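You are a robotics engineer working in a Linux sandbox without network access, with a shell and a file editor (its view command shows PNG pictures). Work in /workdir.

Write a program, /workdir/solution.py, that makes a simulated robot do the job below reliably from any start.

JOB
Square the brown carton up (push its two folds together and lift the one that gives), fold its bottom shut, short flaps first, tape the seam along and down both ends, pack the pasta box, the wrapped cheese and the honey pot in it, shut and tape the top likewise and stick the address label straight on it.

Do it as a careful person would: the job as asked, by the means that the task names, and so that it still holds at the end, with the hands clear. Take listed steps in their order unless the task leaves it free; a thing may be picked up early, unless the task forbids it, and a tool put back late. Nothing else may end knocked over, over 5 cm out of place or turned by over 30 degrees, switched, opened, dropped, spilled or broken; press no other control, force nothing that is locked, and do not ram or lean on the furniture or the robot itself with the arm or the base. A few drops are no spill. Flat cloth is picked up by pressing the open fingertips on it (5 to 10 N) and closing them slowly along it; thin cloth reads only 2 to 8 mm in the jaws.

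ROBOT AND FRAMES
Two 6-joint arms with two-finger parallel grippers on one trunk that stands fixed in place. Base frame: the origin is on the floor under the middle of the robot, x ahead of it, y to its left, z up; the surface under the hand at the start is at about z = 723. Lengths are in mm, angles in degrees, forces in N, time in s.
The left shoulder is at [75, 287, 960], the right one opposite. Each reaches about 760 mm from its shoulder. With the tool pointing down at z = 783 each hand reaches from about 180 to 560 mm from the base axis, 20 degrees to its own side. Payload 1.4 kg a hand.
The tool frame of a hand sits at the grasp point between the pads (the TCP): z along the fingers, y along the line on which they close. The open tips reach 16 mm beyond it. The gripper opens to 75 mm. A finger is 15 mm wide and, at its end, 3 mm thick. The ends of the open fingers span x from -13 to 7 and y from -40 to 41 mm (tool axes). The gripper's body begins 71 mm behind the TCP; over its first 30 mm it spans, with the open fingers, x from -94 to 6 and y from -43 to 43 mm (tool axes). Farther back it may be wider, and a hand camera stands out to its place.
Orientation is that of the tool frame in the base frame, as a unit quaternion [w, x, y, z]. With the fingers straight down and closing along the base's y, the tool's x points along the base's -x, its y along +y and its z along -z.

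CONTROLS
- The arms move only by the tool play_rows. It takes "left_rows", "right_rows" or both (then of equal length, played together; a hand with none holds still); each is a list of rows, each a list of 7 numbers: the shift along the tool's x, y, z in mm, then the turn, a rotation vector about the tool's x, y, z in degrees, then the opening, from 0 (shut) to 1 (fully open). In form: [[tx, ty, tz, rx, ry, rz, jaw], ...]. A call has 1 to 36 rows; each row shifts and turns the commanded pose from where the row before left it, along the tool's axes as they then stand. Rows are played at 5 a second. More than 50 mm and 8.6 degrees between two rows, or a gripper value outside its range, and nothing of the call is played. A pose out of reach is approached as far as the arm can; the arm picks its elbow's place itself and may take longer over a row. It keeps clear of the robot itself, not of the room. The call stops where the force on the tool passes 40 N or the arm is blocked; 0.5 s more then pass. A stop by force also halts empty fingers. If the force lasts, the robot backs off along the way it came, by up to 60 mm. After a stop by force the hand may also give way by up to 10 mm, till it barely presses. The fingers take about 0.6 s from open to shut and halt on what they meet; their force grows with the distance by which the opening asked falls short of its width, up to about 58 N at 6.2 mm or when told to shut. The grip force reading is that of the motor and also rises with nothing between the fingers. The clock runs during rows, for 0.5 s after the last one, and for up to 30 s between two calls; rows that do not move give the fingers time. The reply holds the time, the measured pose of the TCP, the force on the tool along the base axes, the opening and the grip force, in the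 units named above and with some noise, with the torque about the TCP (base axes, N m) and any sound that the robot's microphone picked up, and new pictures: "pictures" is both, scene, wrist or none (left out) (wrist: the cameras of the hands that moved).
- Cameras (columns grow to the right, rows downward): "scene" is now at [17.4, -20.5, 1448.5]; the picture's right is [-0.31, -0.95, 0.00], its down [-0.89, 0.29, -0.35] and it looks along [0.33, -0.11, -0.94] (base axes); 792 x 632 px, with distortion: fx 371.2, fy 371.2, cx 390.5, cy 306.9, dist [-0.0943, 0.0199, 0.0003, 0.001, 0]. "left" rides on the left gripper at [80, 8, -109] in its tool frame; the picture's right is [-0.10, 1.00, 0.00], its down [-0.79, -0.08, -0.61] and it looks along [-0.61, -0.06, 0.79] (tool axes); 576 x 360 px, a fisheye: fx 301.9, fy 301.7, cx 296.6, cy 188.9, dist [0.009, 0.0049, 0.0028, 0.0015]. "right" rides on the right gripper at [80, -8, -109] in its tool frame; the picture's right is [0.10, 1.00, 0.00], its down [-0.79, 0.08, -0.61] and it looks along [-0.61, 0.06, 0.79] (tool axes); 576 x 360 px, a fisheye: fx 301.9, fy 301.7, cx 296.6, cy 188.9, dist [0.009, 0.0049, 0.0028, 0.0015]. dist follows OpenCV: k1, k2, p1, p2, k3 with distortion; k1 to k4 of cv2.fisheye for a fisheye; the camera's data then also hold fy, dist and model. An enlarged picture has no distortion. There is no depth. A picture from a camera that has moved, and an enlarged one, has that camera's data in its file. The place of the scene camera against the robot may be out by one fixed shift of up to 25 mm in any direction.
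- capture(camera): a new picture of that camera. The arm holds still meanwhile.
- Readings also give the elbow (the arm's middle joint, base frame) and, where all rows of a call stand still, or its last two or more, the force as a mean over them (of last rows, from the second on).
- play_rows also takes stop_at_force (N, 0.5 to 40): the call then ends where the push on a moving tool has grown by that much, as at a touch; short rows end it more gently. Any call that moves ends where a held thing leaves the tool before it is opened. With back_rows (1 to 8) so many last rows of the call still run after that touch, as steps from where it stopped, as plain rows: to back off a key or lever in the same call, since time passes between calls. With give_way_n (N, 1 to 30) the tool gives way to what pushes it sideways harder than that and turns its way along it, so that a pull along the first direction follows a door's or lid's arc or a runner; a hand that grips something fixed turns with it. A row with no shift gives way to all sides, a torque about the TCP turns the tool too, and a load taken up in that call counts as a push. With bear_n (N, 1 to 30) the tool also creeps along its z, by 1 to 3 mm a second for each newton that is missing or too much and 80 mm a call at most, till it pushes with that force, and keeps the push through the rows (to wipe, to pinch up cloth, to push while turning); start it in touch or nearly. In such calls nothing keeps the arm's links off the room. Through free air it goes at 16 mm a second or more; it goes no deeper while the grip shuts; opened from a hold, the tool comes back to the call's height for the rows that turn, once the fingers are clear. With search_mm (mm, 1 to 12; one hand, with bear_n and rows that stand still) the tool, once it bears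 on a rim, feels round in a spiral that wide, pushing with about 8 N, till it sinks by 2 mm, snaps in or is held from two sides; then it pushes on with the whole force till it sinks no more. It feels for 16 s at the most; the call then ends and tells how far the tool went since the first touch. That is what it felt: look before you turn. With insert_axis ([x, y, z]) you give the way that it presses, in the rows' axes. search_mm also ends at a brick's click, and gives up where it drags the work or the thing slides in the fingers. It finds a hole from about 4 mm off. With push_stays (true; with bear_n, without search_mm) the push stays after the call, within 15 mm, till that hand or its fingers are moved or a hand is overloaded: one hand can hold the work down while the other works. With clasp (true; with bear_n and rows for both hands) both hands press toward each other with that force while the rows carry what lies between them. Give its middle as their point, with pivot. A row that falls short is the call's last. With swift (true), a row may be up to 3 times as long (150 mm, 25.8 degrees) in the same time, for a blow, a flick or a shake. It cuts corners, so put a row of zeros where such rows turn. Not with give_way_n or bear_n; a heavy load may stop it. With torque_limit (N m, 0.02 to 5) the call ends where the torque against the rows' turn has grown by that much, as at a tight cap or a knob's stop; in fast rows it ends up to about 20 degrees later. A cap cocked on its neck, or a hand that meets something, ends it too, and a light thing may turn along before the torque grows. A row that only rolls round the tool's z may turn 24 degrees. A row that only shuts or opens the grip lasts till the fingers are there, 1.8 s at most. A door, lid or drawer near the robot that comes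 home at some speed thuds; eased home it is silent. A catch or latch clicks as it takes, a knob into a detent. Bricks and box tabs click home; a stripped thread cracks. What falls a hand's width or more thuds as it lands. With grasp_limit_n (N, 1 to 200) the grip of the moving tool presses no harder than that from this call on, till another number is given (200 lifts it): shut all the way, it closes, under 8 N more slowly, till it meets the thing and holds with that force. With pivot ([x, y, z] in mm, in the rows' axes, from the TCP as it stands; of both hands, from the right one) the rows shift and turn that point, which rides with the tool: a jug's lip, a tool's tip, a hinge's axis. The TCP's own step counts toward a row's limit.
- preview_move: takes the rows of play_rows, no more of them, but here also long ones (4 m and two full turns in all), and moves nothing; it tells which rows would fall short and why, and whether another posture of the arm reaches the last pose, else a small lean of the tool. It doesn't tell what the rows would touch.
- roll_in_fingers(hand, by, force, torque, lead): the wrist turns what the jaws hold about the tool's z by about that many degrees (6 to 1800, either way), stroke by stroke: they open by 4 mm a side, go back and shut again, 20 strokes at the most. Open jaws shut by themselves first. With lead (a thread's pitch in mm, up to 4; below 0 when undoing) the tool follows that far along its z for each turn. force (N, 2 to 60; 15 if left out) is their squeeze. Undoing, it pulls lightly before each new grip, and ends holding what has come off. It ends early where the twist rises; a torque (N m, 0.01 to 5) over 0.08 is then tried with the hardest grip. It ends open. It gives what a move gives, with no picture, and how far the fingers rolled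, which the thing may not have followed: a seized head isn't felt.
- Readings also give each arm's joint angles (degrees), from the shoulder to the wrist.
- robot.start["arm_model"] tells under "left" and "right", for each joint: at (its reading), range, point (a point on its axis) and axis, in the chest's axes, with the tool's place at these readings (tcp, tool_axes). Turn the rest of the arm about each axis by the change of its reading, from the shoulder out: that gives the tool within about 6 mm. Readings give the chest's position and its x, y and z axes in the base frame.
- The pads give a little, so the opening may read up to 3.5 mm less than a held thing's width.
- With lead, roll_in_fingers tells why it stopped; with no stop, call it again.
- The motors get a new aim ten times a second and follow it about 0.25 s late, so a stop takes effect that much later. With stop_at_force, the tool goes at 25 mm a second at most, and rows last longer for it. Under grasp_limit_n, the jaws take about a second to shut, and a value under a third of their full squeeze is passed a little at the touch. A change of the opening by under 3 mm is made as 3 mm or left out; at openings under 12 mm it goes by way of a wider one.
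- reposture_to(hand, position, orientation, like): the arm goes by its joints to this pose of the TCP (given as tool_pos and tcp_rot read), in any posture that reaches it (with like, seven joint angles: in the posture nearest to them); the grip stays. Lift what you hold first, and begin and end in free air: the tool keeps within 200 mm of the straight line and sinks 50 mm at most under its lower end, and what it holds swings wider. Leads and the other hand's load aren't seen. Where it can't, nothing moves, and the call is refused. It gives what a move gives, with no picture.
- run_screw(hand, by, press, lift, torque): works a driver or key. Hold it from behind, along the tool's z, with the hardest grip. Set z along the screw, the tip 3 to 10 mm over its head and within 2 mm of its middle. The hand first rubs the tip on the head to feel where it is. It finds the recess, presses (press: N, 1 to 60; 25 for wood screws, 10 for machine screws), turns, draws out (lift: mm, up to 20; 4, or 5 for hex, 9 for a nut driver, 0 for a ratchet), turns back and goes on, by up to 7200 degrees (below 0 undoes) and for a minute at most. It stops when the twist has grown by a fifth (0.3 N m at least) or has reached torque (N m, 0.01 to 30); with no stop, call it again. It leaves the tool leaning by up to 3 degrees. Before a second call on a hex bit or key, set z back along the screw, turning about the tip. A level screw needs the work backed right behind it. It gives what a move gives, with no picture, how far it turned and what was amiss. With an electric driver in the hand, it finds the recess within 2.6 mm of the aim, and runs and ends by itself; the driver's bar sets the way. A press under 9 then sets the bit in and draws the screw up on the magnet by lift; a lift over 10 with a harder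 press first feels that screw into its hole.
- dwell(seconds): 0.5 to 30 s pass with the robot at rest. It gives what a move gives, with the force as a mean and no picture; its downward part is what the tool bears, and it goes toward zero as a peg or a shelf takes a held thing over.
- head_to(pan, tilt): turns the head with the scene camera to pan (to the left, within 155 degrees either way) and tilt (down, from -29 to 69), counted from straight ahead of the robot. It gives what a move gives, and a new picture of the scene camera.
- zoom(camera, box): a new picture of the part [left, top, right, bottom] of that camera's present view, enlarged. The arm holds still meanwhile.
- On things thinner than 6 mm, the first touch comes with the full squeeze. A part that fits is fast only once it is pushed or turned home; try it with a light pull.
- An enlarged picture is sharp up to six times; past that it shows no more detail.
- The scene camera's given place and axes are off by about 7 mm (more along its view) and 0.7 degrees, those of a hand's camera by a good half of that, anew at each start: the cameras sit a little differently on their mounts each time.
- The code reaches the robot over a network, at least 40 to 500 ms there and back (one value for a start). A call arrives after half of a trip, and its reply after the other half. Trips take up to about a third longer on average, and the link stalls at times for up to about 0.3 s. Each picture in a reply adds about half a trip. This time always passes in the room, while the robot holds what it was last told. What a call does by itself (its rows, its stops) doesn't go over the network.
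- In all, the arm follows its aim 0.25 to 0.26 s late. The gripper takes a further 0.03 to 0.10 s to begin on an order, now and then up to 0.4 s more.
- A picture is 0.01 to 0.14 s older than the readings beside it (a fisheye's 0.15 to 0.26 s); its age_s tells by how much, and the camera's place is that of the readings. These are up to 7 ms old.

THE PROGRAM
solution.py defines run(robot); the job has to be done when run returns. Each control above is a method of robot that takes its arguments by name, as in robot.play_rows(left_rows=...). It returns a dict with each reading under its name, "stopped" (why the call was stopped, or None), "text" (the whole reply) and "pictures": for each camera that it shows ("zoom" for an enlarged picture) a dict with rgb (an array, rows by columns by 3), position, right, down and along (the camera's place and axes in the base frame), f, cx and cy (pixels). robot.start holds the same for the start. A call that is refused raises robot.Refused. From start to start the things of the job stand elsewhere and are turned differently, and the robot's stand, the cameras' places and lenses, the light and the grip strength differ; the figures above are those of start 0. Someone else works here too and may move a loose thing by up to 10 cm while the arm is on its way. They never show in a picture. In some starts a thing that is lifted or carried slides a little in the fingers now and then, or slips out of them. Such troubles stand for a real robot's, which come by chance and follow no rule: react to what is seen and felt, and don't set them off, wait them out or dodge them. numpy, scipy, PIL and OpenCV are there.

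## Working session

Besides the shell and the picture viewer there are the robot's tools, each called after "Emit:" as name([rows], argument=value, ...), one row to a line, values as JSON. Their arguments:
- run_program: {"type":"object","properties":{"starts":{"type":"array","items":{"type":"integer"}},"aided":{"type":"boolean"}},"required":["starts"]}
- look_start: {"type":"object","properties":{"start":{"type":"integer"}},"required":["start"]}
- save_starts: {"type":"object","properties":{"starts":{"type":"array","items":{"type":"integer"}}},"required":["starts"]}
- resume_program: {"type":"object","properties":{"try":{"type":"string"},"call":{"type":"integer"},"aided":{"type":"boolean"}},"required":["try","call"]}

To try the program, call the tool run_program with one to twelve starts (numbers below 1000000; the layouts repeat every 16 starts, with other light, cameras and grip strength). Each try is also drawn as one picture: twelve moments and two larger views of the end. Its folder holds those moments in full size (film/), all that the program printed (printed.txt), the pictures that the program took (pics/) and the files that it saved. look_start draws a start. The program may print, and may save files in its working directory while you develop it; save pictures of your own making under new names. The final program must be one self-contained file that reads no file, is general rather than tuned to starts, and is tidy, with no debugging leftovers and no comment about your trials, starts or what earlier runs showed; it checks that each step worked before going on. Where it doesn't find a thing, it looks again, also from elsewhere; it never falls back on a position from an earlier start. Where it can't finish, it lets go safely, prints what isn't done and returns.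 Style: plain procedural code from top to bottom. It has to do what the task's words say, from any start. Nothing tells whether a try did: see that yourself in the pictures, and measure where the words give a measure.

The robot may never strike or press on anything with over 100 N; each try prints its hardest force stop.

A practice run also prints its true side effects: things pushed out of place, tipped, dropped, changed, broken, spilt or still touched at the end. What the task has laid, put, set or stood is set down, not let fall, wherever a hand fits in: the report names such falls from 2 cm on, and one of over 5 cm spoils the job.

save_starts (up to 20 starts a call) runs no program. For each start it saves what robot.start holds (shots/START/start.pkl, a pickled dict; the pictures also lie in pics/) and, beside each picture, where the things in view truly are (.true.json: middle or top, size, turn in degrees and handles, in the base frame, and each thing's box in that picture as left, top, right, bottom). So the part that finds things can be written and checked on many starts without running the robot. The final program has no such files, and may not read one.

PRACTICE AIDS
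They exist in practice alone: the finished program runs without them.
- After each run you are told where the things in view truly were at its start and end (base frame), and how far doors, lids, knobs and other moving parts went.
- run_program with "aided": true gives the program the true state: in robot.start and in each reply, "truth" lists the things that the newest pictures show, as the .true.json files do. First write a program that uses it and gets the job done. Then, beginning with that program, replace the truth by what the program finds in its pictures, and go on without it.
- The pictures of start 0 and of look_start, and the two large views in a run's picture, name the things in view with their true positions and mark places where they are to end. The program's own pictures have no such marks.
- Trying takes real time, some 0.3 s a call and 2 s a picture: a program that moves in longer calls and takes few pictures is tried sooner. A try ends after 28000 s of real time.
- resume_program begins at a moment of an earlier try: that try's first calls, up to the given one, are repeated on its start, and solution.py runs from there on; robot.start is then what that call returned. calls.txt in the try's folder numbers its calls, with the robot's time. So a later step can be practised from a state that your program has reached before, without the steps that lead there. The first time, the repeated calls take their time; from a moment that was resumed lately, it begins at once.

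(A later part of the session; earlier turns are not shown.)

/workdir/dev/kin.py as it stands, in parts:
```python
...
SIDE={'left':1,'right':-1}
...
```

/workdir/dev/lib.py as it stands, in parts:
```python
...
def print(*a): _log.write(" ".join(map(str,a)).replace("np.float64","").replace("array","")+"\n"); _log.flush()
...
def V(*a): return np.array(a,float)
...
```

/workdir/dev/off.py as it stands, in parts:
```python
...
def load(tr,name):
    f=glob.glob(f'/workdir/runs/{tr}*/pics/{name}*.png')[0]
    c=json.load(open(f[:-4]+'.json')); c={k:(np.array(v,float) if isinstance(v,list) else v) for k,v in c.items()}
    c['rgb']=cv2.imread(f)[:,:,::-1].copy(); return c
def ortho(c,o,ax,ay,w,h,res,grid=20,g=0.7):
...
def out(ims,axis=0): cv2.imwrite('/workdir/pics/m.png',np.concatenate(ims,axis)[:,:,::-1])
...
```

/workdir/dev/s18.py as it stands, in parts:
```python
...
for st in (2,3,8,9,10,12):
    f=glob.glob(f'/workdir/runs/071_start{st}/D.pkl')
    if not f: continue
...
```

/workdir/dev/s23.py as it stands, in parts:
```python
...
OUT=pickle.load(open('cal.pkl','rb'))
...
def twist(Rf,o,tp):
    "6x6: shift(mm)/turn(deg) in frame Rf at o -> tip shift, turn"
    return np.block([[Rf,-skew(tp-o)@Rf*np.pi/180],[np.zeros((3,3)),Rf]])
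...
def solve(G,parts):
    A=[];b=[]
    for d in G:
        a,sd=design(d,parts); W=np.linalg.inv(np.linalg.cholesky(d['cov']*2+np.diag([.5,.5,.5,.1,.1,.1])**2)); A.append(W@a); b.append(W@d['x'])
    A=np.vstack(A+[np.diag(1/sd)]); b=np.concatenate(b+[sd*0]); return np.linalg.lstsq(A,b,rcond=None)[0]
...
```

```bash
cd /workdir/dev; sed -i 's/071_start/072_start/g; s/for st in (2,8,9,10,12)/for st in (2,8,10,12)/' s22.py; python3 s22.py; python3 s23.py; python3 s24.py; python3 - <<'E'
import pickle,numpy as np
np.set_printoptions(precision=2,suppress=True)
for k,L in pickle.load(open('cal.pkl','rb')).items(): print(k,np.median([np.abs(np.delete(np.subtract(d['q'],d['q0']),2)) for d in L],0))
E
```

```text
(2, 'left') 28 q 0.85 fit sd [0.5 0.7 0.7 0.1 0.2 0.1] mean [ 1.4  3.5 -0.5  0.6 -1.7 -1.8] sd [2.4 2.7 2.4 0.5 0.5 0.3]
(2, 'right') 27 q 0.87 fit sd [0.8 0.7 1.  0.1 0.2 0.1] mean [-6.6 -2.4  2.8 -0.4  0.4 -2.8] sd [1.7 3.3 1.8 0.6 0.8 0.2]
(8, 'left') 28 q 0.91 fit sd [0.5 0.7 0.8 0.1 0.2 0.1] mean [-3.   1.6  4.9 -2.6 -1.1  0.9] sd [2.8 2.8 2.  0.4 0.8 0.4]
(8, 'right') 28 q 0.90 fit sd [0.8 0.7 0.9 0.2 0.2 0.1] mean [-2.1  2.3  3.4 -1.3 -4.4  4.3] sd [2.9 4.  3.5 1.  1.1 0.7]
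(10, 'left') 27 q 0.92 fit sd [0.6 0.6 0.8 0.1 0.2 0.1] mean [-1.5 -2.   3.4 -0.9 -3.4  1.3] sd [2.  4.4 3.  1.1 0.3 0.2]
(10, 'right') 27 q 0.88 fit sd [0.7 0.7 0.8 0.2 0.2 0.1] mean [ 0.6  3.1 -3.5  0.8  1.7  1.2] sd [3.2 4.1 4.1 1.2 0.9 0.5]
(12, 'left') 26 q 0.92 fit sd [0.5 0.5 0.7 0.2 0.2 0.1] mean [-0.8 -0.9 -3.7  1.6 -1.8 -1. ] sd [1.4 1.6 1.5 0.2 0.3 0.3]
(12, 'right') 27 q 0.91 fit sd [0.8 0.7 0.7 0.2 0.2 0.1] mean [-3.2 -2.1 -2.7 -3.1 -1.9  3.5] sd [2.9 1.5 3.6 0.6 0.8 0.7]
('q', 'cam') cv rms [2.46 2.19 2.02 0.37 0.52 0.24] mad [2.03 1.57 1.95 0.39 0.44 0.2 ]
('q', 'tool') cv rms [2.46 2.21 2.04 0.37 0.52 0.24] mad [1.98 1.6  1.92 0.39 0.44 0.2 ]
('q', 'base', 'cam') cv rms [1.56 1.18 1.58 0.25 0.41 0.19] mad [1.12 1.02 1.01 0.18 0.25 0.18]
('q', 'cam', 'grav') cv rms [2.17 2.14 1.9  0.38 0.47 0.22] mad [1.71 1.69 1.72 0.4  0.39 0.2 ]
('q', 'cam', 'dq') cv rms [2.49 2.19 2.03 0.38 0.51 0.25] mad [2.05 1.69 1.91 0.39 0.42 0.24]
('q', 'cam', 'gain') cv rms [2.11 1.9  2.   0.41 0.49 0.28] mad [1.96 1.69 1.76 0.39 0.38 0.28]
('q', 'tool', 'base', 'links') cv rms [1.53 1.24 1.73 0.27 0.4  0.2 ] mad [1.11 0.97 1.07 0.18 0.21 0.18]
('q', 'tool', 'base', 'links', 'grav') cv rms [1.5  1.19 1.53 0.26 0.4  0.18] mad [1.01 0.96 0.99 0.16 0.2  0.18]
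('q', 'tool', 'base', 'links', 'grav', 'gain', 'dq') cv rms [1.49 1.19 1.55 0.26 0.39 0.2 ] mad [1.06 0.9  1.05 0.18 0.2  0.2 ]
(8, 'left') off [-0.78 -1.97  2.11 -2.27 -2.26  0.5 ] dq [-0.02 -0.03 -0.01 -0.02 -0.12 -0.04] grav [ 0.   -0.85  0.08  0.14  0.28 -0.94] sd [0.47 0.68 0.95 0.69 0.49 0.54] |dq| [0.1  0.21 0.13 0.37 0.37 0.63]
(8, 'right') off [ 1.07 -2.36  2.15 -2.73  1.89 -3.95] dq [-0.01  0.01 -0.02 -0.09 -0.01 -0.14] grav [-0.   -1.15  1.01 -0.29 -1.76 -0.53] sd [0.56 4.67 9.32 4.95 0.56 0.72] |dq| [0.08 0.27 0.23 0.44 0.81 0.48]
(10, 'right') off [-1.28  1.04 -2.25  2.53 -2.43 -2.09] dq [-0.01 -0.03 -0.19 -0.09 -0.08 -0.02] grav [-0.    0.21 -1.95 -0.67  1.03 -1.55] sd [0.48 0.97 1.81 1.27 0.5  0.53] |dq| [0.57 0.67 0.65 0.46 0.53 0.62]
(12, 'left') off [ 0.59 -0.14  0.24 -0.47  1.72 -0.98] dq [ 0.01  0.    0.   -0.03 -0.09 -0.04] grav [-0.    0.01  0.08 -0.4   0.77 -1.06] sd [0.28 0.43 0.54 0.47 0.45 0.35] |dq| [0.2  0.2  0.27 0.46 0.48 0.41]
(2, 'left') off [-0.02 -0.45  0.39 -0.43  0.08 -2.34] dq [ 0.02  0.    0.01 -0.03 -0.11 -0.02] grav [-0.   -0.11 -0.39 -0.11  0.71 -1.09] sd [0.27 0.46 0.46 0.33 0.35 0.35] |dq| [0.08 0.2  0.19 0.53 0.45 0.62]
(2, 'left') [0.   0.1  0.2  0.45 0.3  0.6 ]
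(2, 'right') [0.  0.1 0.1 0.9 0.5 0.8]
(8, 'left') [0.1  0.1  0.1  0.45 0.25 1.15]
(8, 'right') [0.   0.1  0.25 0.85 0.5  0.7 ]
(10, 'left') [0.   0.1  0.1  0.4  0.3  0.95]
(10, 'right') [0.   0.1  0.2  0.8  0.5  0.65]
(12, 'left') [0.  0.1 0.1 0.4 0.3 0.7]
(12, 'right') [0.   0.1  0.2  1.   0.55 0.75]
```

```bash
cd /workdir/dev
cat > s25.py <<'E'
__name__='x'; exec(open('/workdir/dev/s23.py').read())
np.set_printoptions(precision=1)
d0=design
def design(d,parts):
    A,sd=d0(d,[p for p in parts if p[0]!='B']); tp=d['p']+d['R']@V(0,0,16); T6=twist(np.eye(3),V(60,300*SIDE[d['h']],960),tp)
    if 'Bt' in parts: A=np.hstack([A,T6[:,:3]]); sd=np.r_[sd,[15]*3]
    if 'Br' in parts: A=np.hstack([A,T6[:,3:5]]); sd=np.r_[sd,[1.5]*2]
    return A,sd
for parts in (('q','cam','Bt'),('q','cam','Br'),('q','cam','Bt','Br'),('q','cam','Bt','grav'),('q','cam','Bt','gain'),('q','tool','Bt'),('q','Bt')):
    E=[]
    for k,L in OUT.items():
        G=[d for d in L if d['tag']=='free' and d['qual']>0.7 and d['n']>80]
        for i in range(3):
            x=solve([d for j,d in enumerate(G) if j%3!=i],parts); E+=[d['x']-design(d,parts)[0]@x for d in G[i::3]]
    print(parts,'cv rms',np.sqrt(np.mean(np.square(E),0)).round(2).tolist(),'mad',(1.48*np.median(np.abs(E),0)).round(2).tolist())
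parts=('q','cam','Bt','Br')
for k,L in OUT.items():
    G=[d for d in L if d['tag']=='free' and d['qual']>0.7 and d['n']>80]; x=solve(G,parts); print(k,'q',x[:6],'cam',x[6:12],'base',x[12:])
    for d in L[-6:]:
        if d['tag']!='free' and k[0] in(8,10): print('     ',d['tag'],round(d['qual'],2),d['n'],'res',d['x']-design(d,parts)[0]@x,'tip z read %.1f model %.1f'%((z:=(d['p']+d['R']@V(0,0,16))[2]),z+(d0(d,('q',))[0]@x[:6]+design(d,parts)[0][:,12:]@x[12:])[2]),'F',d['F'])
E
python3 s25.py
```

```text
('q', 'cam', 'Bt') cv rms [1.82, 1.38, 1.85, 0.37, 0.47, 0.23] mad [1.45, 1.22, 1.39, 0.34, 0.32, 0.2]
('q', 'cam', 'Br') cv rms [2.27, 2.11, 1.92, 0.32, 0.44, 0.25] mad [1.95, 1.68, 1.6, 0.3, 0.38, 0.22]
('q', 'cam', 'Bt', 'Br') cv rms [1.51, 1.17, 1.52, 0.26, 0.37, 0.18] mad [1.11, 1.04, 1.0, 0.18, 0.24, 0.18]
('q', 'cam', 'Bt', 'grav') cv rms [1.67, 1.32, 1.81, 0.36, 0.44, 0.18] mad [1.33, 1.26, 1.25, 0.34, 0.3, 0.18]
('q', 'cam', 'Bt', 'gain') cv rms [1.59, 1.34, 1.8, 0.39, 0.44, 0.19] mad [1.25, 1.24, 1.28, 0.39, 0.28, 0.17]
('q', 'tool', 'Bt') cv rms [1.82, 1.41, 1.86, 0.37, 0.47, 0.23] mad [1.44, 1.24, 1.43, 0.35, 0.32, 0.21]
('q', 'Bt') cv rms [2.5, 2.3, 2.12, 0.45, 0.55, 0.22] mad [2.42, 2.08, 1.65, 0.46, 0.43, 0.22]
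(2, 'left') q [-0.1  0.8  0.2 -0.3 -0.1 -2.3] cam [-0.3  3.4 -2.  -0.2 -0.7 -0.1] base [-2.3 -1.5 -3.7  0.1 -1.2]
(2, 'right') q [-0.   0.7 -0.4  0.1  0.2  2.9] cam [ 7.1  0.6 -8.6  0.2 -0.2  0. ] base [-1.1  0.4 -4.1 -0.4 -0.6]
(8, 'left') q [-0.9  0.5  0.6 -2.  -2.4  0.5] cam [-0.2  3.1 -5.4 -0.  -0.3 -0.1] base [-8.1  2.1 -0.4  0.  -0.9]
      touch 0.85 66 res [-0.6  0.8 -0.6  0.   0.  -0.3] tip z read 732.1 model 732.7 F [ 1.7 -1.1 -0.6]
      press 0.8 72 res [ 4.1  0.1  5.  -0.1 -0.   0.3] tip z read 725.7 model 726.1 F [-1.   1.7 28.1]
      touch 0.87 67 res [-1.1  0.6 -1.3  0.   0.5  0.2] tip z read 729.1 model 734.5 F [-1.8  1.6  1.7]
      press 0.87 65 res [ 3.6 -1.7  5.  -0.8 -0.6  0.1] tip z read 722.2 model 727.5 F [-0.7  4.5 27.7]
(8, 'right') q [ 0.4  0.4 -0.3 -2.3  2.1 -4.5] cam [ 1.8  2.3 -8.7 -0.2  0.1 -0.2] base [-11.2   5.6  -4.3   0.2  -0.6]
      touch 0.81 157 res [ 2.4 -0.4 -1.2  0.1  0.4 -0.1] tip z read 790.7 model 789.1 F [-0.6  1.   1.2]
      press 0.85 98 res [-2.3 -0.3 -4.3  0.6  0.8 -0.2] tip z read 760.4 model 758.0 F [-5.7 -4.6  1.2]
      touch 0.75 85 res [ 4.7  2.3 -3.   0.2  1.4  1.4] tip z read 765.9 model 763.5 F [-6.8 -3.7  1.4]
      press 0.88 75 res [-0.7  5.2 -0.4  0.2  0.7  0. ] tip z read 734.0 model 730.6 F [-0.3 -1.1 13.9]
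(10, 'left') q [ 0.1  0.2 -0.2 -3.1  0.6  1.2] cam [ 1.1  2.4 -2.3 -0.  -0.2 -0.1] base [-14.6   0.1  -1.5   0.1  -0.5]
      touch 0.78 44 res [-0.4 -0.6 -1.1  0.2  1.5 -0.5] tip z read 731.8 model 732.3 F [ 4.5 -1.4  0.7]
      press 0.78 45 res [ 3.8 -2.7  3.7 -0.3  0.7 -0.4] tip z read 726.6 model 726.7 F [-2.2 -0.4 27.6]
      touch 0.81 43 res [ 0.1 -0.2 -4.  -2.5  0.6 -0.1] tip z read 732.2 model 733.4 F [-1.9  2.7  3. ]
      press 0.81 42 res [ 4.6 -3.4  2.6 -3.7 -0.  -0.2] tip z read 724.1 model 725.2 F [-2.6  4.  28. ]
(10, 'right') q [-0.6  1.1 -0.4  2.7 -2.7 -1.4] cam [-1.5  3.7 -0.1 -0.2 -0.1 -0.2] base [ 9.2  0.5 -8.1 -0.5 -1.4]
      touch 0.83 96 res [-1.3 -1.2 -3.2  0.2 -0.3 -0. ] tip z read 778.1 model 768.3 F [ 8.   7.6 -1.2]
      press 0.88 88 res [-0.8 -0.3 -2.5  0.3 -0.5 -0. ] tip z read 752.1 model 742.9 F [-8.4 -8.8  0.9]
      touch 0.85 71 res [-2.3 -0.3  1.5 -0.2  0.2 -0.5] tip z read 765.6 model 754.1 F [-4.5 -2.5  0.6]
      press 0.87 68 res [ 2.2  4.1  2.1  1.2  0.  -0.4] tip z read 738.6 model 728.6 F [-0.1 -0.8 17. ]
(12, 'left') q [ 0.4  0.8  0.  -0.4  1.5 -1. ] cam [ 2.4 -1.8  2.   0.1 -0.2  0.1] base [-2.2 -1.6 -2.9  0.  -1.1]
(12, 'right') q [ 0.7  0.7 -0.2  1.1  2.7 -3.6] cam [ 3.8 -0.1 -6.1 -0.1 -0.1 -0.1] base [ 1.9  6.7 -8.4  0.  -1.3]
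```

```bash
cd /workdir/dev; cat > s26.py <<'E'
exec(open('/workdir/dev/off.py').read())
ims=[]
for st in range(16):
    c=load(f'06{4+st//8}_start{st}','003_scene'); ims.append(ortho(c,V(520,0,750),-Y,-X,1400,700,4,grid=0,g=0.85))
out([np.concatenate(ims[i:i+4],1) for i in range(0,16,4)])
E
python3 s26.py
```

```text
(no output)
```

View /workdir/pics/m.png

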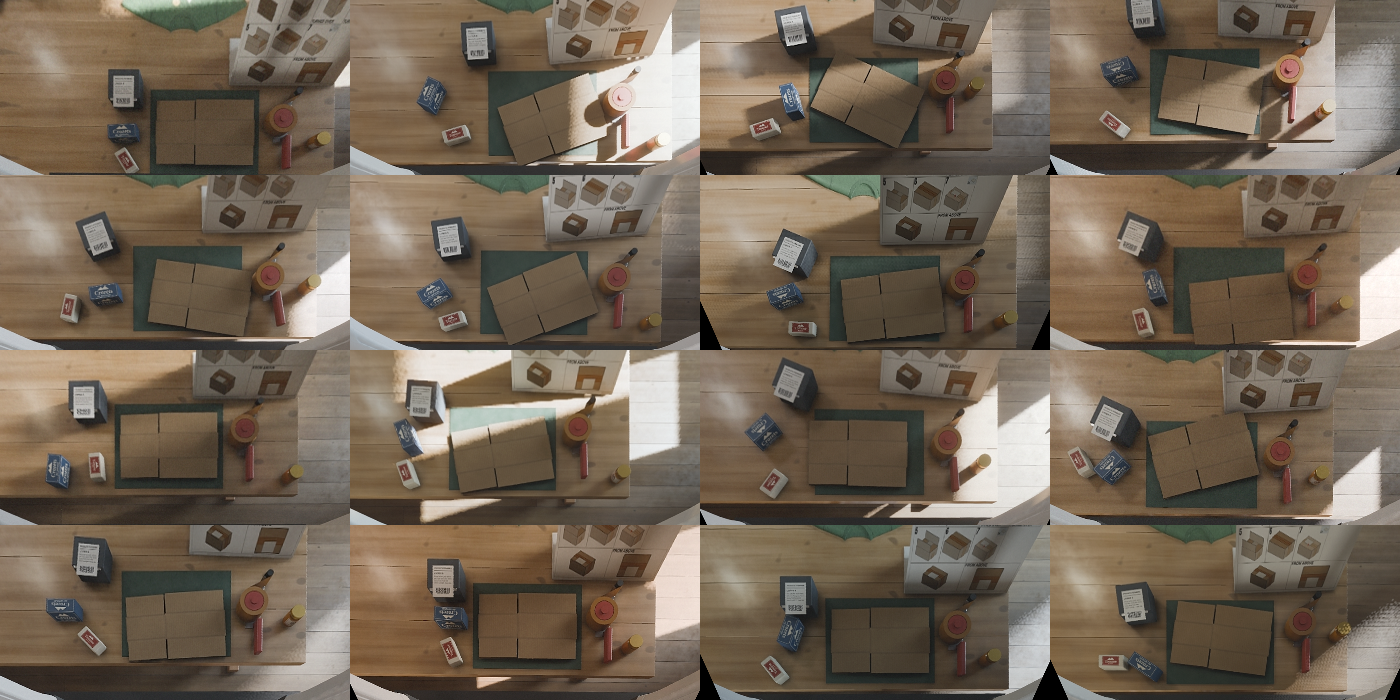

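```bash
cd /workdir; ls; ls dev; wc -l dev/*.py
```

```text
dev
pics
runs
shots
solution.py
start0
summ.py
b.py
cal.pkl
cl.py
fitk.py
fold.py
gunlib.py
kin.py
lib.py
m.py
mat.pkl
off.py
pk.py
s1.py
s10.py
s11.py
s12.py
s13.py
s14.py
s15.py
s16.py
s17.py
s18.py
s19.py
s2.py
s20.py
s21.py
s22.py
s23.py
s24.py
s25.py
s26.py
s3.py
s4.py
s5.py
s6.py
s7.py
s8.py
s9.py
su.py
t1.py
t10.py
t11.py
t12.py
t13.py
t14.py
t15.py
t16.py
t17.py
t18.py
t19.py
t2.py
t20.py
t21.py
t22.py
t23.py
t24.py
t25.py
t26.py
t27.py
t28.py
t28b.py
t29.py
t3.py
t30.py
t31.py
t32.py
t33.py
t34.py
t35.py
t36.py
t37.py
t38.py
t39.py
t4.py
t40.py
t41.py
t42.py
t43.py
t44.py
t45.py
t5.py
t6.py
t7.py
t8.py
t9.py
v1.py
v2.py
vis.py
    20 dev/cl.py
    11 dev/fitk.py
    41 dev/fold.py
    21 dev/gunlib.py
    89 dev/kin.py
   138 dev/lib.py
    17 dev/m.py
    47 dev/off.py
    22 dev/pk.py
    33 dev/s1.py
    13 dev/s10.py
    16 dev/s11.py
    21 dev/s12.py
    12 dev/s13.py
    24 dev/s14.py
     5 dev/s15.py
    12 dev/s16.py
    12 dev/s17.py
    35 dev/s18.py
     8 dev/s19.py
    10 dev/s2.py
    13 dev/s20.py
    11 dev/s21.py
    20 dev/s22.py
    40 dev/s23.py
    15 dev/s24.py
    20 dev/s25.py
     5 dev/s26.py
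    12 dev/s3.py
    14 dev/s4.py
    15 dev/s5.py
    13 dev/s6.py
    13 dev/s7.py
     9 dev/s8.py
    12 dev/s9.py
    11 dev/su.py
    26 dev/t1.py
    30 dev/t10.py
    16 dev/t11.py
    11 dev/t12.py
    12 dev/t13.py
    13 dev/t14.py
    15 dev/t15.py
    34 dev/t16.py
    13 dev/t17.py
    22 dev/t18.py
    25 dev/t19.py
    13 dev/t2.py
    13 dev/t20.py
    22 dev/t21.py
    18 dev/t22.py
    18 dev/t23.py
    12 dev/t24.py
    26 dev/t25.py
    16 dev/t26.py
    22 dev/t27.py
    14 dev/t28.py
     3 dev/t28b.py
    18 dev/t29.py
    15 dev/t3.py
    11 dev/t30.py
     9 dev/t31.py
    20 dev/t32.py
    19 dev/t33.py
    12 dev/t34.py
    19 dev/t35.py
     4 dev/t36.py
    13 dev/t37.py
    15 dev/t38.py
    14 dev/t39.py
    13 dev/t4.py
    13 dev/t40.py
    14 dev/t41.py
    17 dev/t42.py
    13 dev/t43.py
    31 dev/t44.py
    25 dev/t45.py
    19 dev/t5.py
     9 dev/t6.py
    32 dev/t7.py
    24 dev/t8.py
    20 dev/t9.py
     8 dev/v1.py
    10 dev/v2.py
    80 dev/vis.py
  1731 total
```

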